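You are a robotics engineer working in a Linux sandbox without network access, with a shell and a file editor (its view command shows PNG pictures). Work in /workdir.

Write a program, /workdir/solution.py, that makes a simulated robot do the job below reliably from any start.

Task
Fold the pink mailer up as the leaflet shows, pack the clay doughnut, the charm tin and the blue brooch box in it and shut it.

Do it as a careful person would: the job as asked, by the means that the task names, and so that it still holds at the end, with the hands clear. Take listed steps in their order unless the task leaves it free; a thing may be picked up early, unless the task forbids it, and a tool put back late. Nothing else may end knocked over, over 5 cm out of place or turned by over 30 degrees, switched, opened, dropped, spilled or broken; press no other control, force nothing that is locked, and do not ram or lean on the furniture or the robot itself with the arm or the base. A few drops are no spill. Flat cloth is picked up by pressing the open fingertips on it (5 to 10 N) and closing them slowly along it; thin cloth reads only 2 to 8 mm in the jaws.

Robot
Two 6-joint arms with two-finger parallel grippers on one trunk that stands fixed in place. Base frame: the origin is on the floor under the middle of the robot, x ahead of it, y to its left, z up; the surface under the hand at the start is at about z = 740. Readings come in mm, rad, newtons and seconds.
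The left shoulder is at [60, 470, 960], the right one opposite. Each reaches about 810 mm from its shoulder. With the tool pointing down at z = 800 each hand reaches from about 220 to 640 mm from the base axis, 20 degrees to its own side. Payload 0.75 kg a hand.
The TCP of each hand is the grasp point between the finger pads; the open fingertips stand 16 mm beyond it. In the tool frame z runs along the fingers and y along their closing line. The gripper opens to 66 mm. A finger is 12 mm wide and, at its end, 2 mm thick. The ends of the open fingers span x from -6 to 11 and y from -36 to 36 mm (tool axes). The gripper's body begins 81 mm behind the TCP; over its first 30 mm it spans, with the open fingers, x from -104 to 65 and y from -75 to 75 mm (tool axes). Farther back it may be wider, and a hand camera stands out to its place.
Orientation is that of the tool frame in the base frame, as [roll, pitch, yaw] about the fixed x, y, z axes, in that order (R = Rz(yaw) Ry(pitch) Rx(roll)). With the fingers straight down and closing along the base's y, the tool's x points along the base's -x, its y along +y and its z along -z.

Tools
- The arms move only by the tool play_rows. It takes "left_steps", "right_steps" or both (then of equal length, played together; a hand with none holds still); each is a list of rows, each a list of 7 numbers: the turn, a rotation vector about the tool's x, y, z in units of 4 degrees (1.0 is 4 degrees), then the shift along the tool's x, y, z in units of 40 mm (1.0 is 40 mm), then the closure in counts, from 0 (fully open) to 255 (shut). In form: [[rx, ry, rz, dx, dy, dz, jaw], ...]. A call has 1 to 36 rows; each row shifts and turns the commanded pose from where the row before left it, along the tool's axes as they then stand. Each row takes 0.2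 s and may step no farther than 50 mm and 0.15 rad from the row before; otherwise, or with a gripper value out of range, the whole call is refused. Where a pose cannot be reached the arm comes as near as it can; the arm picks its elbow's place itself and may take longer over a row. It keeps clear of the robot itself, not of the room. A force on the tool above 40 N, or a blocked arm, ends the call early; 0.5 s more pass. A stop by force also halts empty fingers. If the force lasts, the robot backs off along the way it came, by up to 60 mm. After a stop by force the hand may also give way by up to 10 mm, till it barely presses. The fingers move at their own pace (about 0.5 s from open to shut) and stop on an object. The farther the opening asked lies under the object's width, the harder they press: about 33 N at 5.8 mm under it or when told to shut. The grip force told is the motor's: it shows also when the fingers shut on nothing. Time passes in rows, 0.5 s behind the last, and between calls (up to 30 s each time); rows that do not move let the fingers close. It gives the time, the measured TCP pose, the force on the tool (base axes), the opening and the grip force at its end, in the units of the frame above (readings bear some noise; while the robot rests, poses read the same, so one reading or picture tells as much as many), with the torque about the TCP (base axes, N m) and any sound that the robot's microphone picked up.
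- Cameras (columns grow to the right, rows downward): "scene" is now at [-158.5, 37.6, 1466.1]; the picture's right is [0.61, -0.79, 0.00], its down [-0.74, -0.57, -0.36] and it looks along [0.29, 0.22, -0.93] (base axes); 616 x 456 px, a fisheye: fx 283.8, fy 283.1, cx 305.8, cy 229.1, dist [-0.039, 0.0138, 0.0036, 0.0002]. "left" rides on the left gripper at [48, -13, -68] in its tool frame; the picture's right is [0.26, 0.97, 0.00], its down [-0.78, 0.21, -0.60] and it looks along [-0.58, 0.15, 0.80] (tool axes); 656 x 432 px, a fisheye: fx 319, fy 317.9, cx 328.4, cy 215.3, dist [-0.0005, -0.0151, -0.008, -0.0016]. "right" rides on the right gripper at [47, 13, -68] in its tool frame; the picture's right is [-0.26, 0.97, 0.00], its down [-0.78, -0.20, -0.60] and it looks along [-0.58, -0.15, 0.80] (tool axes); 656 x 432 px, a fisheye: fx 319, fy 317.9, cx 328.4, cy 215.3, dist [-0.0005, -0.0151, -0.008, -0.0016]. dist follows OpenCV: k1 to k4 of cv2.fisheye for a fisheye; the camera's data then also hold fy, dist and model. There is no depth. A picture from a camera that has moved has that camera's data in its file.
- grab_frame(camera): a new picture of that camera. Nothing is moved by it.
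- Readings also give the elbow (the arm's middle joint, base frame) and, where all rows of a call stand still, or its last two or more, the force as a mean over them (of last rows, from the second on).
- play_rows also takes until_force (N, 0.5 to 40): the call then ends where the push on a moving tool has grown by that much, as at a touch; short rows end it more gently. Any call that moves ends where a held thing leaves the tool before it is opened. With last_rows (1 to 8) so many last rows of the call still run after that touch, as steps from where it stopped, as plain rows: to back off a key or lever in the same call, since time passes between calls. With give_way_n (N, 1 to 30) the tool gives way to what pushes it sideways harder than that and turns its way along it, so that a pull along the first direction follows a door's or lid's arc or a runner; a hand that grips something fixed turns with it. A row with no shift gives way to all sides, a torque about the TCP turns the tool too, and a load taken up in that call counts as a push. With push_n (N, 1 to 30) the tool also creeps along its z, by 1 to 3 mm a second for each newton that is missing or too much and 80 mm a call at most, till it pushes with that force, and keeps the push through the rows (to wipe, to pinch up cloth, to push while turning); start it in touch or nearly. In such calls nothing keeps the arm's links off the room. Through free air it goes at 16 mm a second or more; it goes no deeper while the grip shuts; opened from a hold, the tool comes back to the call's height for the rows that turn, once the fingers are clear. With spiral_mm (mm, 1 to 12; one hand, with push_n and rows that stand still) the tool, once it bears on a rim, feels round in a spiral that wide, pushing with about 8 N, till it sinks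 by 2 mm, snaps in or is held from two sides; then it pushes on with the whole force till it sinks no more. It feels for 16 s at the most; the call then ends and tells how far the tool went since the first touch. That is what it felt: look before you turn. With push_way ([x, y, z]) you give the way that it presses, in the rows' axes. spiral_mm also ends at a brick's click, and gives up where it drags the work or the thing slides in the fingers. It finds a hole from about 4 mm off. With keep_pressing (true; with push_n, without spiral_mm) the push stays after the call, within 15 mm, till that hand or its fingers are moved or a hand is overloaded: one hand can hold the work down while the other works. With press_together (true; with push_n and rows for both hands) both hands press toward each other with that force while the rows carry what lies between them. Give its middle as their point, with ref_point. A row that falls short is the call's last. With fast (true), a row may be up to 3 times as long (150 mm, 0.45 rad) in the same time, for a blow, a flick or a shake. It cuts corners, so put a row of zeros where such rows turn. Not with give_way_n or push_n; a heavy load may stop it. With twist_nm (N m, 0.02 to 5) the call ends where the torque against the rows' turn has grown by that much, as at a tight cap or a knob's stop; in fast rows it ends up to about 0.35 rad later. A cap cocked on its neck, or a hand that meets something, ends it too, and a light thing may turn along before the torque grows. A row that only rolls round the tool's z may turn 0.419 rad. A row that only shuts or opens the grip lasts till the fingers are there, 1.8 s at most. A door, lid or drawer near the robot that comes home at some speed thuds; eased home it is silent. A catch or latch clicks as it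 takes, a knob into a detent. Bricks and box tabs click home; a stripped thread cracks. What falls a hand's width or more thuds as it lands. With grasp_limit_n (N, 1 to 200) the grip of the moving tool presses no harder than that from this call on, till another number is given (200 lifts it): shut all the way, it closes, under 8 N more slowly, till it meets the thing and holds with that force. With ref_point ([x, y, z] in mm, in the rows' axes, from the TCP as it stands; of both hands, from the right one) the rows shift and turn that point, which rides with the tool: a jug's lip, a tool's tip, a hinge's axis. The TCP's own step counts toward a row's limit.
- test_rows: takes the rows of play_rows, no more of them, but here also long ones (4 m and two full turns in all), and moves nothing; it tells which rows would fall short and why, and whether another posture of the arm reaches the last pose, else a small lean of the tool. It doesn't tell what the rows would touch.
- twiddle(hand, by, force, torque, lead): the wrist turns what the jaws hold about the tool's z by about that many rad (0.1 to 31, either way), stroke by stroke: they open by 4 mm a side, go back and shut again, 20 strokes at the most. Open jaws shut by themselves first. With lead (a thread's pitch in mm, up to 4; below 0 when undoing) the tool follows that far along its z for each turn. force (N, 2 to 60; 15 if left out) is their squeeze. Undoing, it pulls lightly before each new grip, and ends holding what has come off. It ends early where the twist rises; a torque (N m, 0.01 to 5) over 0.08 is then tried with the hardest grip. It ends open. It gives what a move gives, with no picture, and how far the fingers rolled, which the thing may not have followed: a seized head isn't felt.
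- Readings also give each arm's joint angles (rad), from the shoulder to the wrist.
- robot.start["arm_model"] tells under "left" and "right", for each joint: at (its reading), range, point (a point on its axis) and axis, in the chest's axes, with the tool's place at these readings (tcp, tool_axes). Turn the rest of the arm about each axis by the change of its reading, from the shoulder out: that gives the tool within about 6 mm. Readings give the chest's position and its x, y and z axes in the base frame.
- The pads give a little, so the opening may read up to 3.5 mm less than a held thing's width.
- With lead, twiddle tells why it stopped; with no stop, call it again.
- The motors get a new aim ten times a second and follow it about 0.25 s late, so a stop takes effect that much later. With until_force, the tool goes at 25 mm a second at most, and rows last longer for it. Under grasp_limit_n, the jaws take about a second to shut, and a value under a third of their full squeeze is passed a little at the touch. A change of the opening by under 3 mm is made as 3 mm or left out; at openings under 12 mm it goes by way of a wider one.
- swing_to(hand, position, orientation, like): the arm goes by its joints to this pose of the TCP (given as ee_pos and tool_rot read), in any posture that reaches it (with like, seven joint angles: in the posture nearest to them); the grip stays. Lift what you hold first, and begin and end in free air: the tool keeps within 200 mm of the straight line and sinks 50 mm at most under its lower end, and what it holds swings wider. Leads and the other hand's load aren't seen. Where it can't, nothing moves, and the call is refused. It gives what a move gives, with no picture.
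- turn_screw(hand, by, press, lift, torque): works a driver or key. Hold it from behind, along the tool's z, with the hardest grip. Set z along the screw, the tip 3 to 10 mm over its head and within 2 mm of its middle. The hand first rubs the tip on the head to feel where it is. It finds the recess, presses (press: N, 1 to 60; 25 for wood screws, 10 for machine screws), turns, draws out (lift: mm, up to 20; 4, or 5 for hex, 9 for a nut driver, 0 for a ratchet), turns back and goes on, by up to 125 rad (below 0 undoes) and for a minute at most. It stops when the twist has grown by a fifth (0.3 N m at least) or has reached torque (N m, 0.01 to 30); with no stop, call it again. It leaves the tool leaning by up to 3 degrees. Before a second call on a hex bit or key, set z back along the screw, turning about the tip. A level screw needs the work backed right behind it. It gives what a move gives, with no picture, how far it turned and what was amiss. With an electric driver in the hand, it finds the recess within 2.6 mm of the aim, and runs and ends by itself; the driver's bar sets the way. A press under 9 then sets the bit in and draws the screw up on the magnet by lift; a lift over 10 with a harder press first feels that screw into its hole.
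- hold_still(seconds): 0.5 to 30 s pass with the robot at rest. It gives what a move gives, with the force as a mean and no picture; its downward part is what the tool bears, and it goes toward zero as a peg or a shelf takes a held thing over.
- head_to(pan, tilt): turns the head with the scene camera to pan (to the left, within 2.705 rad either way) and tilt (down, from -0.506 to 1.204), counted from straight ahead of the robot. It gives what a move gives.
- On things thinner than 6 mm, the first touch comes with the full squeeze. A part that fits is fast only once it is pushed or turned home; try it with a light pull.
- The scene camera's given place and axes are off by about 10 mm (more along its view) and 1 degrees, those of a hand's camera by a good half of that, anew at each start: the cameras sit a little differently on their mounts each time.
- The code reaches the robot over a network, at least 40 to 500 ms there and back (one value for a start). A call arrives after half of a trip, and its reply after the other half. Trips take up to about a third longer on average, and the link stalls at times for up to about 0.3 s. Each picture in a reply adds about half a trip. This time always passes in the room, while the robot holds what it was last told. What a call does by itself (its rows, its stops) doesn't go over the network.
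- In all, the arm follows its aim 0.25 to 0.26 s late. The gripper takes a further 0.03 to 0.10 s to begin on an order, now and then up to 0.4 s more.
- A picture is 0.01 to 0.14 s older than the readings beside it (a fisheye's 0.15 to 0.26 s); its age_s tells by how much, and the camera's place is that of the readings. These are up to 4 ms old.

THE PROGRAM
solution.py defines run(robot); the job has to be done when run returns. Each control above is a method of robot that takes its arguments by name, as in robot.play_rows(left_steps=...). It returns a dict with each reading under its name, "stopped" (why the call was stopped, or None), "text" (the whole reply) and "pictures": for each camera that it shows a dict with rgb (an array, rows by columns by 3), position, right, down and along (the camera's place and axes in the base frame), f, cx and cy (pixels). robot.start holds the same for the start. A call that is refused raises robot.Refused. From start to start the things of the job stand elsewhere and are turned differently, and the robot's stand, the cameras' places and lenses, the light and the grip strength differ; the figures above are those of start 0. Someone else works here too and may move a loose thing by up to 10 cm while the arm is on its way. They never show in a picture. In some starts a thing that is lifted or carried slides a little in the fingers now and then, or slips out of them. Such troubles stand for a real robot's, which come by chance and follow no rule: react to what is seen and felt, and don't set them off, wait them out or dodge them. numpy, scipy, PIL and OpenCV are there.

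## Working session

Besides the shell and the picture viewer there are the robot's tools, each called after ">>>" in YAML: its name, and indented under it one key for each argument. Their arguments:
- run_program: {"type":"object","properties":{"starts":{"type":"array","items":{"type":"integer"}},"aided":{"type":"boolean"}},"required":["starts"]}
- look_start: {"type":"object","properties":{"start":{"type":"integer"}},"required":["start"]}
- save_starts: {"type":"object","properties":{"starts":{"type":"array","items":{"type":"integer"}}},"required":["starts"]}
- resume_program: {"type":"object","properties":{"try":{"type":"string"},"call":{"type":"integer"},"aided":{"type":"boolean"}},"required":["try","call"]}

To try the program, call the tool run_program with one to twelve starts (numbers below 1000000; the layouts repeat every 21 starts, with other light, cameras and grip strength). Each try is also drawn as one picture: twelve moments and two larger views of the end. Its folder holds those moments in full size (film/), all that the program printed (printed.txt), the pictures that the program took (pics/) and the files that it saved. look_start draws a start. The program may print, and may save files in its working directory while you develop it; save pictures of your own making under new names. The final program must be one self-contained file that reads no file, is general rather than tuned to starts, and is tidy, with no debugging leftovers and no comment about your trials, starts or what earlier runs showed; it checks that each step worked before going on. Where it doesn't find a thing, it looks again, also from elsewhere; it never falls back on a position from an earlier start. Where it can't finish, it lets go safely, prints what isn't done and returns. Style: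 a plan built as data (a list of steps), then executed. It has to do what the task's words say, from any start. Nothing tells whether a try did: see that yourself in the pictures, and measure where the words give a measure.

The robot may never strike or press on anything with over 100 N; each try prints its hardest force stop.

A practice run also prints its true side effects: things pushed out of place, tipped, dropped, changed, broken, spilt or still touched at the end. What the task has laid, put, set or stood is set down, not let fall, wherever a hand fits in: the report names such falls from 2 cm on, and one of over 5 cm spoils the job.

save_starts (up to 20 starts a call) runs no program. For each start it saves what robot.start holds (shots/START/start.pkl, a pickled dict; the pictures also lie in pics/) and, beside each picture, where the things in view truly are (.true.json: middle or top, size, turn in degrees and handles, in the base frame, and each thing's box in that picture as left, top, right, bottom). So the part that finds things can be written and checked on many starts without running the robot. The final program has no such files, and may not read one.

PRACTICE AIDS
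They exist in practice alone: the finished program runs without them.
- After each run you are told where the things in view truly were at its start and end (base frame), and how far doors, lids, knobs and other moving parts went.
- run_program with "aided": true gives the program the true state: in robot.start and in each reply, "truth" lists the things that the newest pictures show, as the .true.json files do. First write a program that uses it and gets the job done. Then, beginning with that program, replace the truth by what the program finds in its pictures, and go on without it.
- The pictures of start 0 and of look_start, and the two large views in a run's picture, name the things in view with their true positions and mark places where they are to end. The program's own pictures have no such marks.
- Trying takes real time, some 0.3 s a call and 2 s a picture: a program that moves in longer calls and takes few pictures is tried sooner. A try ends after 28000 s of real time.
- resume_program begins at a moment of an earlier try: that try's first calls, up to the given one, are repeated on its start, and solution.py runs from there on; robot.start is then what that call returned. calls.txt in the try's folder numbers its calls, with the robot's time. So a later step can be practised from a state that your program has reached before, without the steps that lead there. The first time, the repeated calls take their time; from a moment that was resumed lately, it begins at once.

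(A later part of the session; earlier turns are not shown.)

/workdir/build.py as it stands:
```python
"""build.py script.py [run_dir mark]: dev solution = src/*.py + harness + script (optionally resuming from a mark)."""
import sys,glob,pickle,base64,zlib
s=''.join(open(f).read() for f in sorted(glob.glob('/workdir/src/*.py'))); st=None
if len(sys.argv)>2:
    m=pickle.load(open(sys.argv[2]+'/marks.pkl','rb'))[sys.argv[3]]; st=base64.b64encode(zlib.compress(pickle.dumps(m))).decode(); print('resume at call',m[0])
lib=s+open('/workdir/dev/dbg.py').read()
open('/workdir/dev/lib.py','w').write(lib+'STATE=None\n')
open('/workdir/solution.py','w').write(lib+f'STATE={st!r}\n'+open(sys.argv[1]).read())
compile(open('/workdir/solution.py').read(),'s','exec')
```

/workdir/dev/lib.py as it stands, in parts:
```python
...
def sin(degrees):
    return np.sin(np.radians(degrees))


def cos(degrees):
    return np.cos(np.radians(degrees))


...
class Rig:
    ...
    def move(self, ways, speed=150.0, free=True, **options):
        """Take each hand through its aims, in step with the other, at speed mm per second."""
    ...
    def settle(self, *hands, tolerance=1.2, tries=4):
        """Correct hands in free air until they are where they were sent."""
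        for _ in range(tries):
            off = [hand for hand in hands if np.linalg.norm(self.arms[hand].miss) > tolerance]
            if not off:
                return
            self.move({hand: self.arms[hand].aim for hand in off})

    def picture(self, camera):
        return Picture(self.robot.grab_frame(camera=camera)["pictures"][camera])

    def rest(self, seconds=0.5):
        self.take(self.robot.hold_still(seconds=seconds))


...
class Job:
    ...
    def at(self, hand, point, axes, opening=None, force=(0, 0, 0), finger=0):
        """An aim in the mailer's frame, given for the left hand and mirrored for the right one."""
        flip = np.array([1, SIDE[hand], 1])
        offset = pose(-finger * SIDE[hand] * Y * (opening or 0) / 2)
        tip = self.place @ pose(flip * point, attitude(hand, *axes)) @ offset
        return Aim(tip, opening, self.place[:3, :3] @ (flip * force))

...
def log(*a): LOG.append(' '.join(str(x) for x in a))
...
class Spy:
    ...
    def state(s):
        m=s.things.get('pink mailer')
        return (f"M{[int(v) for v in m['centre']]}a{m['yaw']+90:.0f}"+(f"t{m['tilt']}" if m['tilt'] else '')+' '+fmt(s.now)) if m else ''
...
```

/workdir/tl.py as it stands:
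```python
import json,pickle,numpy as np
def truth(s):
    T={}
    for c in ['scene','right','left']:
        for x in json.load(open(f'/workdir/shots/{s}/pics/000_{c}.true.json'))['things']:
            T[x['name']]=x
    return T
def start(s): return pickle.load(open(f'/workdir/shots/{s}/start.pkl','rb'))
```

View /workdir/start0/pics/000_scene.png

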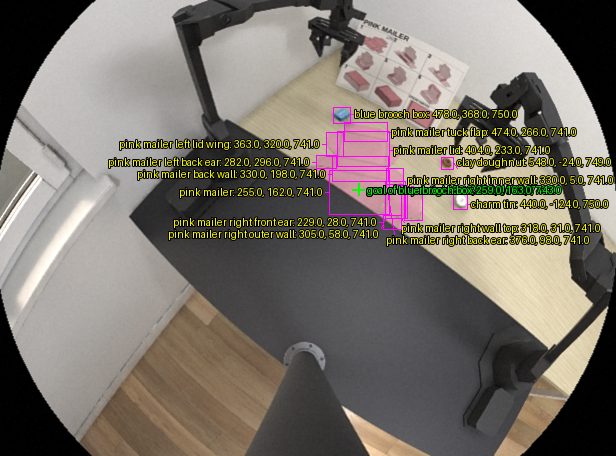

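View /workdir/dev/avg.png

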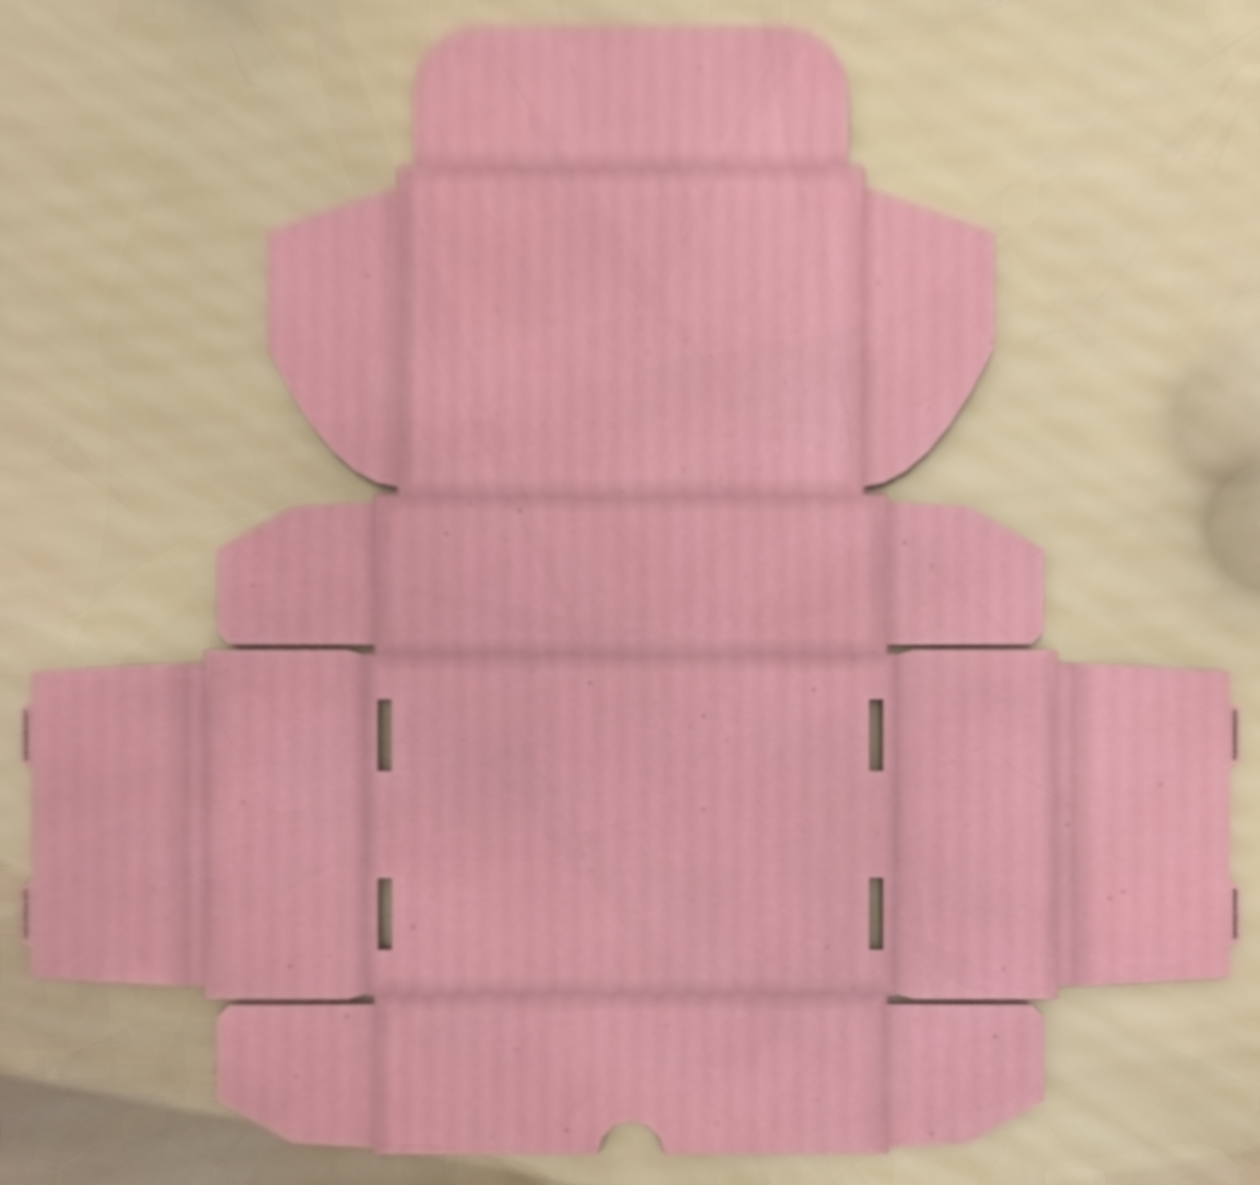

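```bash
cd /workdir; python3 -c "
import json,pickle
from tl import *
t=truth(13)
for k in (t if isinstance(t,list) else t.values()): print(k)
s=start(13)
print(s['text'][:3000])
print(s['arm_model']['left'])
"
```

```text
{'name': 'pink mailer', 'centre': [334.0, 77.0, 741.0], 'size': [176.0, 113.0, 3.0], 'yaw': -100.0, 'tilt': 0, 'foot_top_z': [740.0, 743.0], 'box': [154, -21, 338, 144]}
{'name': 'clay doughnut', 'centre': [431.0, -231.0, 749.0], 'size': [40.0, 39.0, 18.0], 'yaw': 68.0, 'tilt': 0, 'foot_top_z': [740.0, 758.0], 'box': [33, 76, 61, 114]}
{'name': 'pink mailer inside', 'top': [338.0, 76.0, 743.0], 'size': [132.0, 86.0], 'yaw': -100.0}
{'name': 'charm tin', 'centre': [610.0, -134.0, 750.0], 'size': [44.0, 44.0, 20.0], 'yaw': -156.0, 'tilt': 0, 'foot_top_z': [740.0, 760.0]}
{'name': 'blue brooch box', 'centre': [458.0, 366.0, 750.0], 'size': [48.0, 36.0, 20.0], 'yaw': 113.0, 'tilt': 0, 'foot_top_z': [740.0, 760.0], 'box': [404, 207, 420, 236]}
{'name': 'pink mailer left outer wall', 'centre': [354.0, 190.0, 741.0], 'moves': 'turns', 'axis': [0.99, -0.17, 0.0], 'pivot': [349.0, 164.0, 741.0], 'now': -0.0, 'shut_open': [90.0, 0.0], 'box': [289, 56, 381, 158]}
{'name': 'pink mailer left front ear', 'centre': [272.0, 198.0, 741.0], 'handles': [[280.0, 217.0, 741.0]], 'moves': 'turns', 'axis': [0.99, -0.17, 0.0], 'pivot': [266.0, 174.0, 741.0], 'now': -0.0, 'shut_open': [90.0, 0.0], 'box': [336, 16, 393, 74]}
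{'name': 'pink mailer right inner wall', 'centre': [305.0, -95.0, 741.0], 'handles': [[302.0, -113.0, 741.0]], 'moves': 'turns', 'axis': [-0.99, 0.17, 0.0], 'pivot': [309.0, -69.0, 741.0], 'now': 0.0, 'shut_open': [90.0, 0.0], 'box': [90, -37, 165, 71]}
{'name': 'pink mailer right wall top', 'centre': [310.0, -66.0, 741.0], 'moves': 'turns', 'axis': [-0.99, 0.17, 0.0], 'pivot': [311.0, -63.0, 741.0], 'now': 0.0, 'shut_open': [90.0, 0.0], 'box': [126, -20, 162, 64]}
{'name': 'pink mailer left wall top', 'centre': [359.0, 219.0, 741.0], 'moves': 'turns', 'axis': [0.99, -0.17, 0.0], 'pivot': [358.0, 216.0, 741.0], 'now': 0.0, 'shut_open': [90.0, 0.0], 'box': [330, 81, 384, 157]}
{'name': 'pink mailer right outer wall', 'centre': [315.0, -37.0, 741.0], 'moves': 'turns', 'axis': [-0.99, 0.17, 0.0], 'pivot': [319.0, -10.0, 741.0], 'now': -0.0, 'shut_open': [90.0, 0.0], 'box': [124, -31, 205, 85]}
{'name': 'pink mailer right back ear', 'centre': [396.0, -45.0, 741.0], 'handles': [[389.0, -64.0, 741.0]], 'moves': 'turns', 'axis': [-0.99, 0.17, 0.0], 'pivot': [403.0, -21.0, 741.0], 'now': 0.0, 'shut_open': [90.0, 0.0], 'box': [120, 62, 167, 119]}
{'name': 'pink mailer front wall', 'centre': [253.0, 91.0, 741.0], 'moves': 'turns', 'axis': [0.17, 0.99, 0.0], 'pivot': [279.0, 86.0, 741.0], 'now': 0.0, 'shut_open': [90.0, 0.0], 'box': [186, -56, 362, 64]}
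{'name': 'pink mailer left inner wall', 'centre': [364.0, 248.0, 741.0], 'handles': [[367.0, 266.0, 741.0]], 'moves': 'turns', 'axis': [0.99, -0.17, 0.0], 'pivot': [359.0, 223.0, 741.0], 'now': 0.0, 'shut_open': [90.0, 0.0], 'box': [334, 83, 418, 174]}
{'name': 'pink mailer left back ear', 'centre': [433.0, 171.0, 741.0], 'handles': [[433.0, 191.0, 741.0]], 'moves': 'turns', 'axis': [0.99, -0.17, 0.0], 'pivot': [431.0, 146.0, 741.0], 'now': 0.0, 'shut_open': [90.0, 0.0], 'box': [270, 137, 321, 176]}
{'name': 'pink mailer back wall', 'centre': [416.0, 63.0, 741.0], 'moves': 'turns', 'axis': [-0.17, -0.99, 0.0], 'pivot': [390.0, 67.0, 741.0], 'now': -0.0, 'shut_open': [90.0, 0.0], 'box': [147, 66, 289, 174]}
t: 0.0
left_ee_pos: [314.5, 160.9, 1033.4]
left_tool_rot: [3.131, -0.01, 3.14]
left_wrist_force: [0.9, -0.4, 0.2]
left_torque: [0.0, 0.02, -0.01]
left_grip_width: 66.0
left_finger_force: 0.1
left_joint angles: [0.881, 0.15, 0.0, 1.468, 0.003, 1.538, 0.878]
left_elbow: [126.0, 390.1, 1248.0]
right_ee_pos: [339.0, -98.2, 1036.0]
right_tool_rot: [-3.13, -0.01, -3.136]
right_wrist_force: [-0.2, -0.1, -0.5]
right_torque: [-0.03, 0.0, 0.0]
right_grip_width: 66.0
right_finger_force: 0.1
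right_joint angles: [0.927, 0.389, 0.0, 1.114, 0.0, 1.656, 0.922]
right_elbow: [161.0, -335.0, 1214.9]
chest position: [-0.2, -0.2, 960.2]
chest axes: [[1.0, 0.0004, 0.0], [-0.0004, 1.0, 0.0], [0.0, 0.0, 1.0]]
head pan, tilt: [-0.363, 0.857]
{'at': [0.88122, 0.1508, 0.0, 1.46817, 0.00279, 1.53816, 0.87808], 'range': [[-3.05433, 3.05433], [-1.81514, 1.22173], [0.0, 0.0], [0.03491, 3.10669], [-3.05433, 3.05433], [-1.8326, 2.19911], [-3.05433, 3.05433]], 'point': [[60.0, 470.0, -48.1], [60.0, 470.0, 0.0], [60.0, 470.0, 0.0], [126.1, 389.8, 287.7], [253.2, 235.7, 278.0], [316.7, 158.6, 273.2], [315.5, 159.7, 168.5]], 'axis': [[0.0, 0.0, -1.0], [0.7715, 0.6362, 0.0], [0.0, 0.0, 0.0], [0.7715, 0.6362, 0.0], [-0.6354, 0.7707, 0.0481], [0.7715, 0.6363, -0.0028], [0.012, -0.0101, 0.9999]], 'slides': [False, False, False, False, False, False, False], 'tcp': [314.4, 160.7, 73.5], 'tool_axes': [[-0.9999, 0.0023, 0.0112], [0.0024, 0.9999, 0.0101], [-0.0112, 0.0101, -0.9999]]}
```

```bash
cd /workdir; cat > dev/s4.py <<'EOF'
def script(job):
    rig=job.rig; h,o='left','right'; ao=(35,-90,-90); S=rig.robot
    rig.move({o:job.at(o,(0,20,20),ao,0),h:job.at(h,(-78,146,50),(50,-90,0),66,finger=1)}); rig.settle(o)
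    rig.move({o:[job.at(o,(0,20,6),ao),job.at(o,(0,20,6),ao,force=(0,0,-10))]},25,False)
    def under(A,e,push=5):
        rig.move({h:A(e+8,12)}); rig.settle(h,tolerance=2)
        rig.move({h:[A(e+6,0),A(e+6,0,(0,0,-1.5))]},25,False)
        rig.move({h:[A(e,0,(0,-1,-1)),A(e,0,(0,-push,-0.5))]},12,False)
        rig.move({h:A(e-4,0,(0,-push,-0.5))},12,False)
        rig.move({h:A(e-4,5,(0,-push,0))},10,False)
        rig.move({h:A(e-4,12,(0,-push,0))},10,False)
        rig.move({h:A(e-9,12)},10,False)
    A=lambda y,z,f=(0,0,0):job.at(h,(-78,y,z),(50,-90,0),66,f,1)
    for k in range(3):
        under(A,137.7); rig.picture(h); log(S.state())
        if S.folds['left front ear']>11: break
    P=lambda a,r=42:A(85+r*cos(a)+1.5*sin(a),1.5+r*sin(a))
    last=15
    for a,hold in ((30,0),(60,0),(90,0),(90,10),(120,0),(145,0)):
        log('--- ear',a,hold)
        rig.move({h:[P(t) for t in np.arange(last,a+1,5)]},60,False)
        if hold: rig.rest(hold)
        rig.move({h:[P(t) for t in np.arange(a,9,-10)]},100,False); rig.rest(5)
    rig.picture(h); rig.rest(20)
    rig.move({h:A(160,40)})
    A=lambda y,z,f=(0,0,0):job.at(h,(0,y,z),(50,-90,0),66,f,1)
    rig.move({h:A(208,40)})
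    for k in range(3):
        under(A,200); rig.picture(h); log(S.state())
        if S.folds['left outer']>3: break
    P=lambda a,r=98:A(88+r*cos(a),1.5+r*sin(a))
    for a in (15,30,45,60,75,90,100): rig.move({h:P(a,100-a/6)},60,False)
    rig.picture(h); rig.picture(o)
    for a in (90,75,60,45,30,15): rig.move({h:P(a,100-a/6)},60,False)
    rig.rest(10); rig.picture(h); rig.picture('scene')
EOF
python3 build.py dev/s4.py runs/007_start13 flat
```

```text
resume at call 59
```

>>> resume_program:
  try: "007_start13"
  call: 59
  aided: true

```text
start 13: the program ran to its end; ended at 279 s after 87 calls; force stops 0; side effects: mailer is still touched; picture: runs/010_start13/film.png
truly, at the start (base frame, mm): pink mailer middle [334.0, 77.0, 741.0], turned -100.0 degrees; clay doughnut middle [431.0, -231.0, 749.0], turned 68.0 degrees; pink mailer inside top [338.0, 76.0, 743.0], turned -100.0 degrees; charm tin middle [610.0, -134.0, 750.0], turned -156.0 degrees; blue brooch box middle [458.0, 366.0, 750.0], turned 113.0 degrees; pink mailer left outer wall middle [354.0, 190.0, 741.0], turned to -0.0 degrees (shut 90.0, open 0.0); pink mailer left front ear middle [272.0, 198.0, 741.0], turned to -0.0 degrees (shut 90.0, open 0.0); pink mailer right inner wall middle [305.0, -95.0, 741.0], turned to 0.0 degrees (shut 90.0, open 0.0); pink mailer right wall top middle [310.0, -66.0, 741.0], turned to 0.0 degrees (shut 90.0, open 0.0); pink mailer left wall top middle [359.0, 219.0, 741.0], turned to 0.0 degrees (shut 90.0, open 0.0); pink mailer right outer wall middle [315.0, -37.0, 741.0], turned to -0.0 degrees (shut 90.0, open 0.0); pink mailer right back ear middle [396.0, -45.0, 741.0], turned to 0.0 degrees (shut 90.0, open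 0.0); pink mailer front wall middle [253.0, 91.0, 741.0], turned to 0.0 degrees (shut 90.0, open 0.0); pink mailer left inner wall middle [364.0, 248.0, 741.0], turned to 0.0 degrees (shut 90.0, open 0.0); pink mailer left back ear middle [433.0, 171.0, 741.0], turned to 0.0 degrees (shut 90.0, open 0.0); pink mailer back wall middle [416.0, 63.0, 741.0], turned to -0.0 degrees (shut 90.0, open 0.0)
truly, at the end (base frame, mm): pink mailer middle [342.0, 18.0, 741.0], turned -95.0 degrees; clay doughnut middle [431.0, -231.0, 749.0], turned 68.0 degrees; pink mailer inside top [346.0, 18.0, 743.0], turned -95.0 degrees; charm tin middle [610.0, -134.0, 750.0], turned -156.0 degrees; blue brooch box middle [458.0, 366.0, 750.0], turned 113.0 degrees; pink mailer left inner wall middle [355.0, 164.0, 805.0], turned to 1.4 degrees (shut 90.0, open 0.0); pink mailer left wall top middle [353.0, 145.0, 783.0], turned to 1.4 degrees (shut 90.0, open 0.0); pink mailer left outer wall middle [352.0, 124.0, 761.0], turned to 46.5 degrees (shut 90.0, open 0.0); pink mailer front wall middle [260.0, 25.0, 742.0], turned to 0.1 degrees (shut 90.0, open 0.0); pink mailer back wall middle [425.0, 11.0, 741.0], turned to 0.0 degrees (shut 90.0, open 0.0); pink mailer right outer wall middle [332.0, -97.0, 742.0], turned to 0.0 degrees (shut 90.0, open 0.0); pink mailer right front ear middle [251.0, -84.0, 742.0], turned to 0.0 degrees (shut 90.0, open 0.0); pink mailer left back ear middle [433.0, 120.0, 742.0], turned to 0.0 degrees (shut 90.0, open 0.0); pink mailer left front ear middle [270.0, 134.0, 742.0], turned to 0.6 degrees (shut 90.0, open 0.0); pink mailer right back ear middle [414.0, -98.0, 742.0], turned to 0.0 degrees (shut 90.0, open 0.0); pink mailer right wall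 top middle [329.0, -126.0, 742.0], turned to -0.0 degrees (shut 90.0, open 0.0)
truly, parts that move: pink mailer left outer wall turns from 90 (shut) to 0 (open) degrees: -0 at the start, -0 to 95.7 on the way, 46.5 at the end; pink mailer left front ear turns from 90 (shut) to 0 (open) degrees: -0 at the start, -0 to 11 on the way, 0.6 at the end; pink mailer right inner wall turns from 90 (shut) to 0 (open) degrees: 0 at the start, 0 to 0 on the way, -0 at the end; pink mailer right wall top turns from 90 (shut) to 0 (open) degrees: 0 at the start, 0 to 0 on the way, -0 at the end; pink mailer left wall top turns from 90 (shut) to 0 (open) degrees: 0 at the start, 0 to 8.4 on the way, 1.4 at the end; pink mailer right outer wall turns from 90 (shut) to 0 (open) degrees: -0 at the start, -0 to -0 on the way, 0 at the end; pink mailer right back ear turns from 90 (shut) to 0 (open) degrees: 0 at the start, 0 to 0 on the way, 0 at the end; pink mailer front wall turns from 90 (shut) to 0 (open) degrees: 0 at the start, 0 to 0.1 on the way, 0.1 at the end
```

```bash
cd /workdir; cat $(ls -d runs/* | tail -1)/log.txt | cut -c1-200
```

```text
60 t95 L[-39.5 126.6  70.5] miss[-0.8 -0.7  3. ] F[ 4 -2 -4] w66.0 R[  0.5 -76.2  39.3] miss[ 0.2 -1.4 -0.7] F[-2 -3  4] w0.0 M[340, 17, 742]a-6  
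61 t100 L[-77.9 124.6  78.5] miss[ 0.  -0.2  3.2] F[ 2 -2 -5] w66.0 R[  0.1 -22.   19.7] miss[-0.1 -2.  -0.3] F[-4 -5  3] w0.0 M[340, 17, 742]a-6  
62 t100 R[ -0.4 -20.9  19.7] miss[-0.5 -0.8 -0.3] F[-4 -5  3] w0.0 M[340, 17, 742]a-6  
63 t102 R[ -0.6 -19.8   6.9] miss[-0.5  0.2  0.9] F[-4 -8 18] w0.0 M[341, 18, 741]a-6  
64 t103 L[-77.1 123.7  36.2] miss[ 0.8 -0.8 -1.1] F[-3  1  3] w66.0 M[341, 18, 741]a-6  
65 t104 L[-76.3 123.4  27.5] miss[1.8 0.7 2.2] F[-6 11 18] w64.9 M[341, 18, 741]a-6  
66 t106 L[-73.5 118.9  28. ] miss[4.8 1.9 2.7] F[-3 14 14] w65.6 M[341, 18, 741]a-6  
67 t107 L[-73.4 114.5  28.2] miss[4.8 1.5 3. ] F[-2 12 10] w66.0 M[341, 17, 741]a-5  
68 t108 L[-76.9 113.9  31.7] miss[1.3 1.2 1.4] F[ 5  6 -7] w66.0 M[341, 17, 741]a-5 Lfe=2 
69 t110 L[-76.9 113.1  39.8] miss[1.2 0.5 2.5] F[ 4  5 -5] w66.0 M[341, 17, 741]a-5 Lfe=11 
70 t111 L[-76.4 113.7  33.4] miss[ 2.2  6.  -3.9] F[-3  8  4] w66.0 M[341, 17, 741]a-5 Lfe=4 
M[341, 17, 741]a-5 Lfe=4
72 t112 L[-78.1 124.8  36.5] miss[-0.1  0.3 -0.8] F[ 2 -2 -6] w66.0 M[341, 17, 741]a-5 Lfe=1 
73 t113 L[-78.  123.5  27.3] miss[0.1 1.1 2. ] F[-5  9 15] w64.9 M[341, 17, 741]a-5 Lfe=1 
74 t115 L[-75.1 118.1  28.1] miss[3.  1.3 2.9] F[-3 13 14] w65.6 M[341, 17, 741]a-5 Lfe=1 
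75 t116 L[-76.  114.5  28. ] miss[2.2 1.8 2.7] F[-4 17 16] w65.6 M[341, 17, 741]a-5 Lfe=1 
76 t117 L[-77.  114.1  31.8] miss[1.2 1.5 1.5] F[ 5  6 -6] w66.0 M[341, 17, 741]a-5 Lfe=5 
77 t118 L[-86.9 104.1  40.7] miss[-9.7 -7.5  3.4] F[ 2 -3 -5] w66.0 M[341, 17, 741]a-5  
78 t120 L[-79.  105.7  36.5] miss[-1.2 -1.7 -0.8] F[-2  2  3] w66.0 M[341, 17, 741]a-5  
M[341, 17, 741]a-5 
80 t121 L[-77.7 123.4  35.9] miss[ 0.2 -1.1 -1.4] F[ 2 -3 -6] w66.0 M[341, 17, 741]a-5  
81 t122 L[-77.4 124.1  27.4] miss[0.8 1.6 2.2] F[-5  9 16] w64.9 M[341, 17, 741]a-5  
82 t124 L[-75.3 117.5  28. ] miss[2.8 0.7 2.8] F[0 6 4] w66.0 M[341, 18, 741]a-5  
83 t124 L[-76.4 114.3  28.6] miss[1.8 1.6 3.3] F[-2 12  8] w66.0 M[341, 18, 741]a-5  
84 t126 L[-85.7 106.   35.4] miss[-8.3 -5.7  5.1] F[ 2 -1 -5] w66.0 M[341, 18, 741]a-5  
85 t127 L[-85.9 104.8  43.7] miss[-8.6 -6.9  6.4] F[ 3 -2 -6] w66.0 M[341, 18, 741]a-5  
86 t128 L[-80.5 107.9  36.6] miss[-2.4  0.6 -0.7] F[-2  3  2] w66.0 M[341, 18, 741]a-5  
M[341, 18, 741]a-5 
--- ear 30 0
88 t130 L[-77.6 103.5  48.8] miss[0.7 2.5 1. ] F[ 0  1 -5] w66.0 M[341, 18, 741]a-5  
89 t131 L[-79.6 105.7  35.3] miss[-1.5  0.4  1.3] F[ 0 -1  2] w66.0 M[341, 18, 741]a-5  
90 t137 M[341, 18, 741]a-5  
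--- ear 60 0
91 t140 L[-78.1  87.2  64.5] miss[-0.   1.1  1.3] F[-1  2 -5] w66.0 M[341, 18, 741]a-5  
92 t141 L[-80.7 107.9  32.9] miss[-2.4  2.8 -1.2] F[-3  1  3] w66.0 M[341, 18, 741]a-5  
93 t147 M[341, 18, 741]a-5  
--- ear 90 0
94 t151 L[-78.2  67.6  68.4] miss[ 0.   2.3 -0.4] F[-3  3  3] w66.0 M[341, 18, 741]a-5  
95 t153 L[-80.1 105.5  34.1] miss[-2.1  0.3 -0. ] F[-1  0  2] w66.0 M[341, 18, 741]a-5  
96 t159 M[341, 18, 741]a-5  
--- ear 90 10
97 t163 L[-78.3  67.2  68.4] miss[-0.1  2.  -0.3] F[-2  3  3] w66.0 M[341, 18, 741]a-5  
98 t173 M[341, 18, 741]a-5  
99 t176 L[-81.3 107.6  33.7] miss[-3.   2.5 -0.4] F[ 1 -1  2] w66.0 M[341, 18, 741]a-5  
100 t181 M[341, 18, 741]a-5  
--- ear 120 0
101 t186 L[-77.6  46.4  61.8] miss[ 0.6  2.3 -1.3] F[-2  4  3] w66.0 M[341, 18, 741]a-5  
102 t190 L[-81.2 105.9  32.9] miss[-3.2  0.9 -1.1] F[-1  1  4] w66.0 M[341, 18, 741]a-5  
103 t195 M[341, 18, 741]a-5  
--- ear 145 0
104 t201 L[-79.7  32.2  49.1] miss[-1.5  2.1 -1.8] F[-3  4  2] w66.0 M[341, 18, 741]a-5  
105 t205 L[-80.4 104.8  37.2] miss[-2.4  0.3 -0.4] F[ 0 -1  3] w66.0 M[341, 18, 741]a-5  
106 t210 M[341, 18, 741]a-5  
108 t231 M[341, 18, 741]a-5  
109 t232 L[-80.1 138.6  67.5] miss[-2.1  0.   2.2] F[ 3 -3 -5] w66.0 M[341, 18, 741]a-5  
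110 t234 L[ -4.7 186.5  63.9] miss[-4.7  0.2 -1.4] F[-5  1  3] w66.0 M[341, 18, 741]a-5  
111 t234 L[  0.8 186.3  34.6] miss[ 0.8 -0.5 -2.7] F[-3  1  2] w66.0 M[341, 18, 741]a-5  
112 t235 L[  2.6 186.   36.7] miss[ 2.5 -1.1 -0.5] F[ 4 -1 -5] w66.0 M[341, 18, 741]a-5  
113 t236 L[ -1.  186.7  37.5] miss[-1.   0.   0.2] F[ 6 -1 -4] w66.0 M[341, 18, 741]a-5  
114 t238 L[  1.4 185.7  26.7] miss[1.4 0.8 1.4] F[-7  6 13] w64.9 M[341, 18, 741]a-5  
115 t239 L[  2.  179.1  27.3] miss[2.1 0.1 2. ] F[-2  7  4] w66.0 M[341, 18, 741]a-5  
116 t240 L[  2.  178.8  27.3] miss[2.4 3.8 2. ] F[-2 10  5] w66.0 M[341, 18, 741]a-5  
117 t241 L[  1.9 178.1  32.6] miss[2.3 3.1 2.3] F[ 5  7 -5] w66.0 M[341, 18, 741]a-5 Lt=2 Li=2 
118 t243 L[  2.  177.3  41.3] miss[2.2 2.3 4. ] F[ 5  5 -4] w66.0 M[341, 18, 741]a-5 Lo=2 Lt=5 Li=4 
119 t244 L[  4.4 176.8  39. ] miss[5.  6.5 1.7] F[-6  7  4] w66.0 M[342, 18, 741]a-5 Lo=1 Lt=5 Li=5 
M[342, 18, 741]a-5 Lo=1 Lt=5 Li=5
121 t245 L[  0.3 186.   37.1] miss[ 0.2 -0.8 -0.2] F[ 2  0 -1] w66.0 M[342, 18, 741]a-5 Lo=1 Lt=1 Li=1 
122 t247 L[  0.8 185.6  26.5] miss[0.9 0.7 1.2] F[-7  6 14] w64.9 M[342, 18, 741]a-5 Lo=1 Lt=1 Li=1 
123 t248 L[  0.5 178.1  27.4] miss[ 0.4 -0.7  2.1] F[-2  3  4] w66.0 M[342, 18, 741]a-5 Lo=1 Lt=1 Li=1 
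124 t249 L[ -7.  166.6  27.4] miss[-7.8 -7.5  2.2] F[-4  1  2] w66.0 M[342, 18, 741]a-5 Lo=4 Lt=2 Li=1 
125 t250 L[ -8.5 166.3  34.1] miss[-9.4 -7.6  3.9] F[ 4 -2 -6] w66.0 M[342, 18, 741]a-5 Lo=6 Lt=3 Li=2 
126 t252 L[-10.2 166.   39.7] miss[-11.1  -7.7   2.4] F[ 0  0 -6] w66.0 M[342, 18, 741]a-5 Lo=8 Lt=4 Li=3 
127 t253 L[  1.7 169.2  39.7] miss[ 1.7 -0.7  2.4] F[-3  3  2] w66.0 M[342, 18, 741]a-5 Lo=7 Lt=4 Li=3 
M[342, 18, 741]a-5 Lo=7 Lt=4 Li=3
129 t254 L[  4.  165.3  51.9] miss[ 4.4  3.9 -0.2] F[-1  1 -5] w66.0 M[342, 18, 741]a-5 Lo=12 Lt=6 Li=6 
130 t255 L[  3.5 153.6  74.5] miss[4.  4.1 0.2] F[ 1  0 -5] w66.0 M[342, 18, 741]a-5 Lo=23 Lt=8 Li=7 
131 t257 L[  3.1 136.1  92.9] miss[3.4 3.6 0.7] F[ 1  1 -5] w66.0 M[342, 18, 741]a-5 Lo=39 Lt=8 Li=7 
132 t258 L[  3.3 116.3 105.9] miss[3.7 4.1 1.2] F[ 0  2 -4] w66.0 M[342, 18, 741]a-5 Lo=54 Lt=8 Li=7 
133 t259 L[  1.9  93.3 109.5] miss[ 2.2  3.7 -1.8] F[-4  4  3] w66.0 M[342, 18, 741]a-5 Lo=69 Lt=7 Li=6 
134 t260 L[  1.2  71.  110.6] miss[ 1.7  4.  -1.1] F[-4  5  3] w66.0 M[342, 18, 741]a-5 Lo=86 Lt=6 Li=5 
135 t261 L[  1.8  57.  108.8] miss[ 2.2  4.5 -0. ] F[-4  5  2] w66.0 M[342, 18, 741]a-5 Lo=95 Lt=6 Li=5 
138 t262 L[  0.7  70.2 112. ] miss[1.1 3.4 0.2] F[ 5 -3 -5] w66.0 M[342, 18, 741]a-5 Lo=87 Lt=4 Li=4 
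139 t263 L[ -0.2  91.6 110.8] miss[ 0.   2.2 -0.5] F[ 4 -3 -4] w66.0 M[342, 18, 741]a-5 Lo=73 Lt=3 Li=3 
140 t264 L[  0.4 113.4 105. ] miss[0.6 1.6 0.3] F[ 5 -3 -4] w66.0 M[342, 18, 741]a-5 Lo=59 Lt=2 Li=2 
141 t265 L[  0.2 133.   90.9] miss[ 0.3  0.7 -1.3] F[ 0 -1  2] w66.0 M[342, 18, 741]a-5 Lo=46 Lt=1 Li=1 
142 t267 L[ -1.1 149.3  73.1] miss[-1.1  0.3 -1.2] F[ 1 -1  3] w66.0 M[342, 18, 741]a-5 Lo=46 Lt=1 Li=1 
143 t268 L[ -1.6 161.1  51.9] miss[-1.6  0.3 -0.1] F[0 0 2] w66.0 M[342, 18, 741]a-5 Lo=46 Lt=1 Li=1 
144 t278 M[342, 18, 741]a-5 Lo=46 Lt=1 Li=1 
== end (call 146)
real 215 cpu 1
```

```bash
cd /workdir; cat > dev/s5.py <<'EOF'
def script(job):
    rig=job.rig; h,o='left','right'; ao=(35,-90,-90); S=rig.robot
    rig.move({o:job.at(o,(-40,20,20),ao,0),h:job.at(h,(-78,146,50),(15,-90,0),66,finger=1)}); rig.settle(o)
    rig.move({o:[job.at(o,(-40,20,6),ao),job.at(o,(-40,20,6),ao,force=(0,0,-12))]},25,False)
    name='left front ear'
    A=lambda y,z,f=(0,0,0),lean=15:job.at(h,(-78,y,z),(lean,-90,0),66,f,1)
    e=137.7; push=4
    E=lambda a:A(85+52.7*cos(a)+1.5*sin(a),1.5+52.7*sin(a)-1.5*cos(a),(0,-push*cos(a),-push*sin(a)))
    rig.picture(h)
    for top in (25,45,60,75,75):
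        log('--- edge',top)
        rig.move({h:A(e+8,12)}); rig.settle(h,tolerance=2.5)
        rig.move({h:[A(e+6,0),A(e+6,0,(0,0,-1.5))]},25,False)
        rig.move({h:[A(e,0,(0,-1,-1)),A(e,0,(0,-push,-0.5))]},12,False)
        rig.move({h:[E(t) for t in (3,6,10)]},15,False)
        rig.move({h:[E(t) for t in np.arange(15,top+1,5)]},30,False)
        rig.move({h:A(e+12,52*sin(top))},60,False); rig.rest(2)
        if S.folds[name]>8: break
    if S.folds[name]>5:
        P=lambda a,r=42:A(85+r*cos(a)+1.5*sin(a),1.5+r*sin(a)-1.5*cos(a),lean=np.interp(a,(60,130),(50,15)))
        rig.move({h:[A(e+10,15,lean=50),A(e+10,2,lean=50),P(5)]},60,False)
        last=10
        for a,hold in ((75,0),(90,0),(90,10),(110,0),(130,0),(150,0),(170,0),(180,0)):
            log('--- ear',a,hold)
            rig.move({h:[P(t) for t in np.linspace(last,a,8)]},80,False)
            if hold: rig.rest(hold)
            last=max(5,a*0.4-15)
            rig.move({h:[P(t) for t in np.linspace(a,last,8)]},100,False); rig.rest(2)
        rig.picture(h); rig.rest(20)
EOF
python3 build.py dev/s5.py runs/007_start13 flat
```

```text
resume at call 59
```

>>> resume_program:
  try: "007_start13"
  call: 59
  aided: true

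```text
start 13: the program ran to its end; ended at 222 s after 50 calls; force stops 0; side effects: mailer is still touched; picture: runs/011_start13/film.png
truly, at the start (base frame, mm): pink mailer middle [334.0, 77.0, 741.0], turned -100.0 degrees; clay doughnut middle [431.0, -231.0, 749.0], turned 68.0 degrees; pink mailer inside top [338.0, 76.0, 743.0], turned -100.0 degrees; charm tin middle [610.0, -134.0, 750.0], turned -156.0 degrees; blue brooch box middle [458.0, 366.0, 750.0], turned 113.0 degrees; pink mailer left outer wall middle [354.0, 190.0, 741.0], turned to -0.0 degrees (shut 90.0, open 0.0); pink mailer left front ear middle [272.0, 198.0, 741.0], turned to -0.0 degrees (shut 90.0, open 0.0); pink mailer right inner wall middle [305.0, -95.0, 741.0], turned to 0.0 degrees (shut 90.0, open 0.0); pink mailer right wall top middle [310.0, -66.0, 741.0], turned to 0.0 degrees (shut 90.0, open 0.0); pink mailer left wall top middle [359.0, 219.0, 741.0], turned to 0.0 degrees (shut 90.0, open 0.0); pink mailer right outer wall middle [315.0, -37.0, 741.0], turned to -0.0 degrees (shut 90.0, open 0.0); pink mailer right back ear middle [396.0, -45.0, 741.0], turned to 0.0 degrees (shut 90.0, open 0.0); pink mailer front wall middle [253.0, 91.0, 741.0], turned to 0.0 degrees (shut 90.0, open 0.0); pink mailer left inner wall middle [364.0, 248.0, 741.0], turned to 0.0 degrees (shut 90.0, open 0.0); pink mailer left back ear middle [433.0, 171.0, 741.0], turned to 0.0 degrees (shut 90.0, open 0.0); pink mailer back wall middle [416.0, 63.0, 741.0], turned to -0.0 degrees (shut 90.0, open 0.0)
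truly, at the end (base frame, mm): pink mailer middle [347.0, 10.0, 741.0], turned -95.0 degrees; pink mailer inside top [351.0, 9.0, 743.0], turned -95.0 degrees; charm tin middle [610.0, -134.0, 750.0], turned -156.0 degrees; pink mailer front wall middle [265.0, 16.0, 742.0], turned to 0.0 degrees (shut 90.0, open 0.0); pink mailer left front ear middle [273.0, 100.0, 766.0], turned to 93.0 degrees (shut 90.0, open 0.0); pink mailer right front ear middle [257.0, -93.0, 742.0], turned to 0.0 degrees (shut 90.0, open 0.0); pink mailer left outer wall middle [357.0, 124.0, 742.0], turned to 0.1 degrees (shut 90.0, open 0.0); pink mailer right outer wall middle [338.0, -105.0, 742.0], turned to 0.0 degrees (shut 90.0, open 0.0); pink mailer left wall top middle [359.0, 154.0, 742.0], turned to -0.0 degrees (shut 90.0, open 0.0); pink mailer left inner wall middle [362.0, 183.0, 742.0], turned to -0.0 degrees (shut 90.0, open 0.0); pink mailer back wall middle [430.0, 3.0, 741.0], turned to -0.0 degrees (shut 90.0, open 0.0); pink mailer right back ear middle [420.0, -106.0, 742.0], turned to 0.0 degrees (shut 90.0, open 0.0); pink mailer right inner wall middle [333.0, -164.0, 742.0], turned to -0.0 degrees (shut 90.0, open 0.0); pink mailer left back ear middle [438.0, 112.0, 742.0], turned to 0.0 degrees (shut 90.0, open 0.0); pink mailer lid middle [511.0, -4.0, 741.0], turned to 0.0 degrees (shut 90.0, open 0.0); pink mailer right lid wing middle [505.0, -100.0, 742.0], turned to 0.0 degrees (shut 90.0, open 0.0)
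truly, parts that move: pink mailer left outer wall turns from 90 (shut) to 0 (open) degrees: -0 at the start, -0 to 0.2 on the way, 0.1 at the end; pink mailer left front ear turns from 90 (shut) to 0 (open) degrees: -0 at the start, -0 to 172 on the way, 93 at the end; pink mailer right inner wall turns from 90 (shut) to 0 (open) degrees: 0 at the start, 0 to 0 on the way, -0 at the end; pink mailer right wall top turns from 90 (shut) to 0 (open) degrees: 0 at the start, 0 to 0 on the way, -0 at the end; pink mailer left wall top turns from 90 (shut) to 0 (open) degrees: 0 at the start, 0 to 0 on the way, -0 at the end; pink mailer right outer wall turns from 90 (shut) to 0 (open) degrees: -0 at the start, -0 to -0 on the way, 0 at the end; pink mailer right back ear turns from 90 (shut) to 0 (open) degrees: 0 at the start, 0 to 0 on the way, 0 at the end; pink mailer front wall turns from 90 (shut) to 0 (open) degrees: 0 at the start, 0 to 0.3 on the way, 0 at the end
```

```bash
cd /workdir; cat $(ls -d runs/* | tail -1)/log.txt | cut -c1-200
```

```text
60 t95 L[-38.8 121.6  61.6] miss[-0.1 -0.4  2.5] F[ 2 -1 -3] w66.0 R[-19.5 -76.2  39.4] miss[ 0.2 -1.4 -0.5] F[-2 -3  3] w0.0 M[340, 17, 742]a-6  
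61 t100 L[-78.2 112.6  61.9] miss[-0.3 -1.5  3.4] F[-2  2 -3] w66.0 R[-38.9 -22.2  19. ] miss[ 0.8 -2.3 -1. ] F[-3 -5  3] w0.0 M[340, 17, 742]a-6  
62 t100 R[-39.5 -21.5  19.2] miss[ 0.3 -1.6 -0.8] F[-2 -5  2] w0.0 M[340, 17, 742]a-6  
63 t101 R[-38.9 -20.8  20. ] miss[ 1.  -0.9  0. ] F[-3 -5  2] w0.0 M[340, 17, 742]a-6  
64 t102 R[-39.6 -19.8  20.6] miss[0.5 0.1 0.6] F[ 0 -1  4] w0.0 M[340, 17, 742]a-6  
65 t104 R[-40.2 -19.4   6.9] miss[-0.1  0.6  0.9] F[-2 -7 18] w0.0 M[341, 18, 741]a-6  
--- edge 25
67 t105 L[-80.7 115.   21.6] miss[-2.5  1.4  1.1] F[ 1 -2  2] w66.0 M[341, 18, 741]a-6  
68 t106 L[-76.6 112.2  20.4] miss[ 1.2 -1.7 -0.1] F[-3  4  2] w66.0 M[341, 18, 741]a-6  
69 t107 L[-76.6 112.2  10.1] miss[1.4 0.2 1.6] F[-5  8 16] w66.0 M[341, 18, 741]a-6  
70 t108 L[-75.2 110.1  10. ] miss[3.2 3.9 1.5] F[-4 13 12] w66.0 M[341, 18, 741]a-6  
71 t110 L[-76.1 104.6  17.5] miss[ 1.8 -0.9 -0.2] F[ 1  4 -5] w66.0 M[341, 18, 741]a-6 Lfe=7 
72 t111 L[-76.  102.   28.6] miss[ 2.   0.3 -2.4] F[ 1  5 -4] w66.0 M[341, 18, 741]a-6 Lfe=20 
73 t112 L[-77.9 117.   30.3] miss[ 0.1 -0.9 -0.3] F[ 3 -4 -3] w66.0 M[341, 18, 741]a-6 Lfe=4 
74 t115 M[341, 18, 741]a-6 Lfe=4 
--- edge 45
75 t116 L[-79.5 113.4  19.5] miss[-1.5 -0.3 -1. ] F[-2  3  2] w66.0 M[341, 18, 741]a-6 Lfe=4 
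76 t117 L[-77.4 112.5  10. ] miss[0.7 0.6 1.5] F[-6 10 20] w66.0 M[341, 18, 741]a-6 Lfe=4 
77 t119 L[-75.8 110.    9.9] miss[2.6 3.9 1.4] F[-6 16 20] w66.0 M[341, 18, 741]a-6 Lfe=4 
78 t120 L[-76.  103.5  17.2] miss[ 1.9 -2.  -0.5] F[ 0  5 -5] w66.0 M[341, 18, 741]a-6 Lfe=11 
79 t122 L[-78.8  91.   44.2] miss[-0.9 -0.3 -2. ] F[ 2  1 -6] w66.0 M[341, 18, 741]a-6 Lfe=44 
80 t123 L[-77.2 119.   45.3] miss[ 0.9  1.1 -0. ] F[ 3 -4 -3] w66.0 M[341, 18, 741]a-6 Lfe=18 
81 t126 M[341, 18, 741]a-6 Lfe=18 
82 t128 L[-78.1 104.7  29.3] miss[-0.2 -1.1  0.3] F[-2  3  3] w66.0 M[341, 18, 741]a-6 Lfe=18 
--- ear 75 0
83 t131 L[-75.4  73.9  65.2] miss[2.7 0.6 1.2] F[ 0  2 -4] w66.0 M[341, 18, 741]a-6 Lfe=74 
84 t133 L[-79.7 105.9  34.1] miss[-1.6  1.3 -2.1] F[0 0 2] w66.0 M[341, 18, 741]a-6 Lfe=36 
85 t135 M[341, 18, 741]a-6 Lfe=36 
--- ear 90 0
86 t138 L[-76.4  61.2  60.1] miss[ 1.7  1.6 -2.3] F[-3  5  2] w66.0 M[341, 18, 741]a-6 Lfe=88 
87 t140 L[-79.2 105.1  39.7] miss[-1.   1.7 -0.7] F[ 1 -1  3] w66.0 M[341, 18, 741]a-6 Lfe=44 
88 t143 M[341, 18, 741]a-6 Lfe=44 
--- ear 90 10
89 t145 L[-76.7  59.8  62. ] miss[ 1.3  0.2 -0.4] F[-2  5  2] w66.0 M[341, 18, 741]a-6 Lfe=89 
90 t156 M[341, 18, 741]a-6 Lfe=91 
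91 t158 L[-78.5 105.   37.8] miss[-0.4  1.5 -2.6] F[ 1 -1  2] w66.0 M[341, 18, 741]a-6 Lfe=53 
92 t160 M[341, 18, 741]a-6 Lfe=53 
--- ear 110 0
93 t163 L[-76.2  43.2  55.1] miss[ 1.9  0.9 -0.3] F[-3  5  2] w66.0 M[341, 18, 741]a-6 Lfe=110 
94 t165 L[-78.1 101.9  43.8] miss[-0.1  0.6 -2.1] F[ 1 -1  3] w66.0 M[341, 18, 741]a-6 Lfe=57 
95 t168 M[341, 18, 741]a-6 Lfe=57 
--- ear 130 0
96 t171 L[-60.1  47.7  39.4] miss[19.9 18.5 -3.8] F[-6 30  9] w66.0 M[342, 16, 741]a-5 Lfe=99 
97 t173 L[-77.6  98.4  49.4] miss[ 0.4  0.2 -1.4] F[ 1 -2  2] w66.0 M[342, 16, 741]a-5 Lfe=59 
98 t176 M[342, 16, 741]a-5 Lfe=59 
--- ear 150 0
99 t179 L[-68.6  28.3  27.9] miss[10.4  9.8 -4.5] F[-2  6  0] w66.0 M[345, 13, 741]a-5 Lfe=143 
100 t182 L[-77.8  94.6  54.7] miss[ 0.3  0.1 -0.7] F[ 0 -1  2] w66.0 M[341, 16, 741]a-5 Lfe=74 
101 t184 M[341, 16, 741]a-5 Lfe=74 
--- ear 170 0
102 t187 L[-77.2  14.8  17.9] miss[ 1.1  2.7 -0.9] F[-2  5  4] w66.0 M[346, 10, 741]a-5 Lfe=171 
103 t190 L[-78.7  90.2  57.8] miss[-0.7 -0.  -1.7] F[ 1 -1  3] w66.0 M[346, 11, 741]a-5 Lfe=88 
104 t193 M[346, 11, 741]a-5 Lfe=88 
--- ear 180 0
105 t196 L[-76.8  13.6  17.4] miss[1.4 2.3 5.9] F[-7 18 21] w66.0 M[347, 9, 741]a-5 Lfe=172 
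106 t199 L[-78.3  88.5  60.4] miss[-0.2  0.6 -0.8] F[ 0 -1  2] w66.0 M[347, 10, 741]a-5 Lfe=93 
107 t201 M[347, 10, 741]a-5 Lfe=93 
109 t222 M[347, 10, 741]a-5 Lfe=93 
== end (call 109)
real 163 cpu 1
```

```bash
cd /workdir
cat > dev/s6.py <<'EOF'
def script(job):
    rig=job.rig; h,o='left','right'; ao=(45,-90,-90); S=rig.robot
    rig.move({o:job.at(o,(-15,45,25),ao,60),h:job.at(h,(-78,146,50),(15,-90,0),66,finger=1)})
    rig.move({o:[job.at(o,(-15,45,7),ao),job.at(o,(-15,45,7),ao,force=(0,0,-12))]},25,False)
    A=lambda y,z,f=(0,0,0),lean=15:job.at(h,(x0,y,z),(lean,-90,0),66,f,1)
    def edge(c,r,top,push=4):
        e=c+r
        E=lambda a:A(c+r*cos(a)+1.5*sin(a),1.5+r*sin(a)-1.5*cos(a),(0,-push*cos(a),-push*sin(a)))
        rig.move({h:A(e+8,12)}); rig.settle(h,tolerance=2.5)
        rig.move({h:[A(e+6,0),A(e+6,0,(0,0,-1.5))]},25,False)
        rig.move({h:[A(e,0,(0,-1,-1)),A(e,0,(0,-push,-0.5))]},12,False)
        rig.move({h:[E(t) for t in (3,6,10)]},15,False)
        rig.move({h:[E(t) for t in np.arange(15,top+1,5)]},30,False)
        rig.move({h:A(e+12,52*sin(top))},60,False)
    x0=-78; rig.picture(h)
    edge(85,52.7,45)
    P=lambda a,r=42:A(85+r*cos(a)+1.5*sin(a),1.5+r*sin(a)-1.5*cos(a),lean=np.interp(a,(40,100),(50,15)))
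    rig.move({h:[A(148,15,lean=50),A(148,2,lean=50),P(5)]},60,False)
    last=10
    for a,hold in ((100,0),(100,10),(100,20),(100,30),(100,30)):
        log('--- ear',a,hold)
        rig.move({h:[P(t) for t in np.linspace(last,a,6)]},120,False)
        if hold: rig.rest(hold)
        last=30
        rig.move({h:[P(t) for t in np.linspace(a,last,6)]},120,False)
    log('--- reverse')
    Q=lambda a,r=42:A(85+r*cos(a)-3.5*sin(a),1.5+r*sin(a)+1.5*cos(a),lean=5)
    rig.move({h:[A(130,65),A(75,65,lean=5),Q(105)]}); last=105
    for a in (50,25,0):
        rig.move({h:[Q(t) for t in np.linspace(last,a,6)]},120,False); last=90
        rig.move({h:[Q(t) for t in np.linspace(a,last,6)]},120,False)
    rig.move({h:[A(80,70),A(150,70)]})
    log('--- side')
    x0=0; rig.move({h:A(208,50)}); rig.picture(h)
    edge(145,55,70)
    rig.move({h:[A(210,15,lean=50),A(210,3,lean=50),A(188,3,lean=50)]},60,False)
    P=lambda a,r=98:A(88+r*cos(a),1.5+r*sin(a),lean=np.interp(a,(40,100),(50,15)))
    rig.move({h:[P(a,100-a/4) for a in (15,30,45,60,75,90,100,110)]},60,False); rig.rest(20)
    rig.move({h:[P(a,75) for a in (90,75,60,45)]+[A(200,110)]},100,False)
    rig.picture(h); rig.picture(o); rig.picture('scene')
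EOF
python3 build.py dev/s6.py runs/007_start13 flat
```

```text
resume at call 59
```

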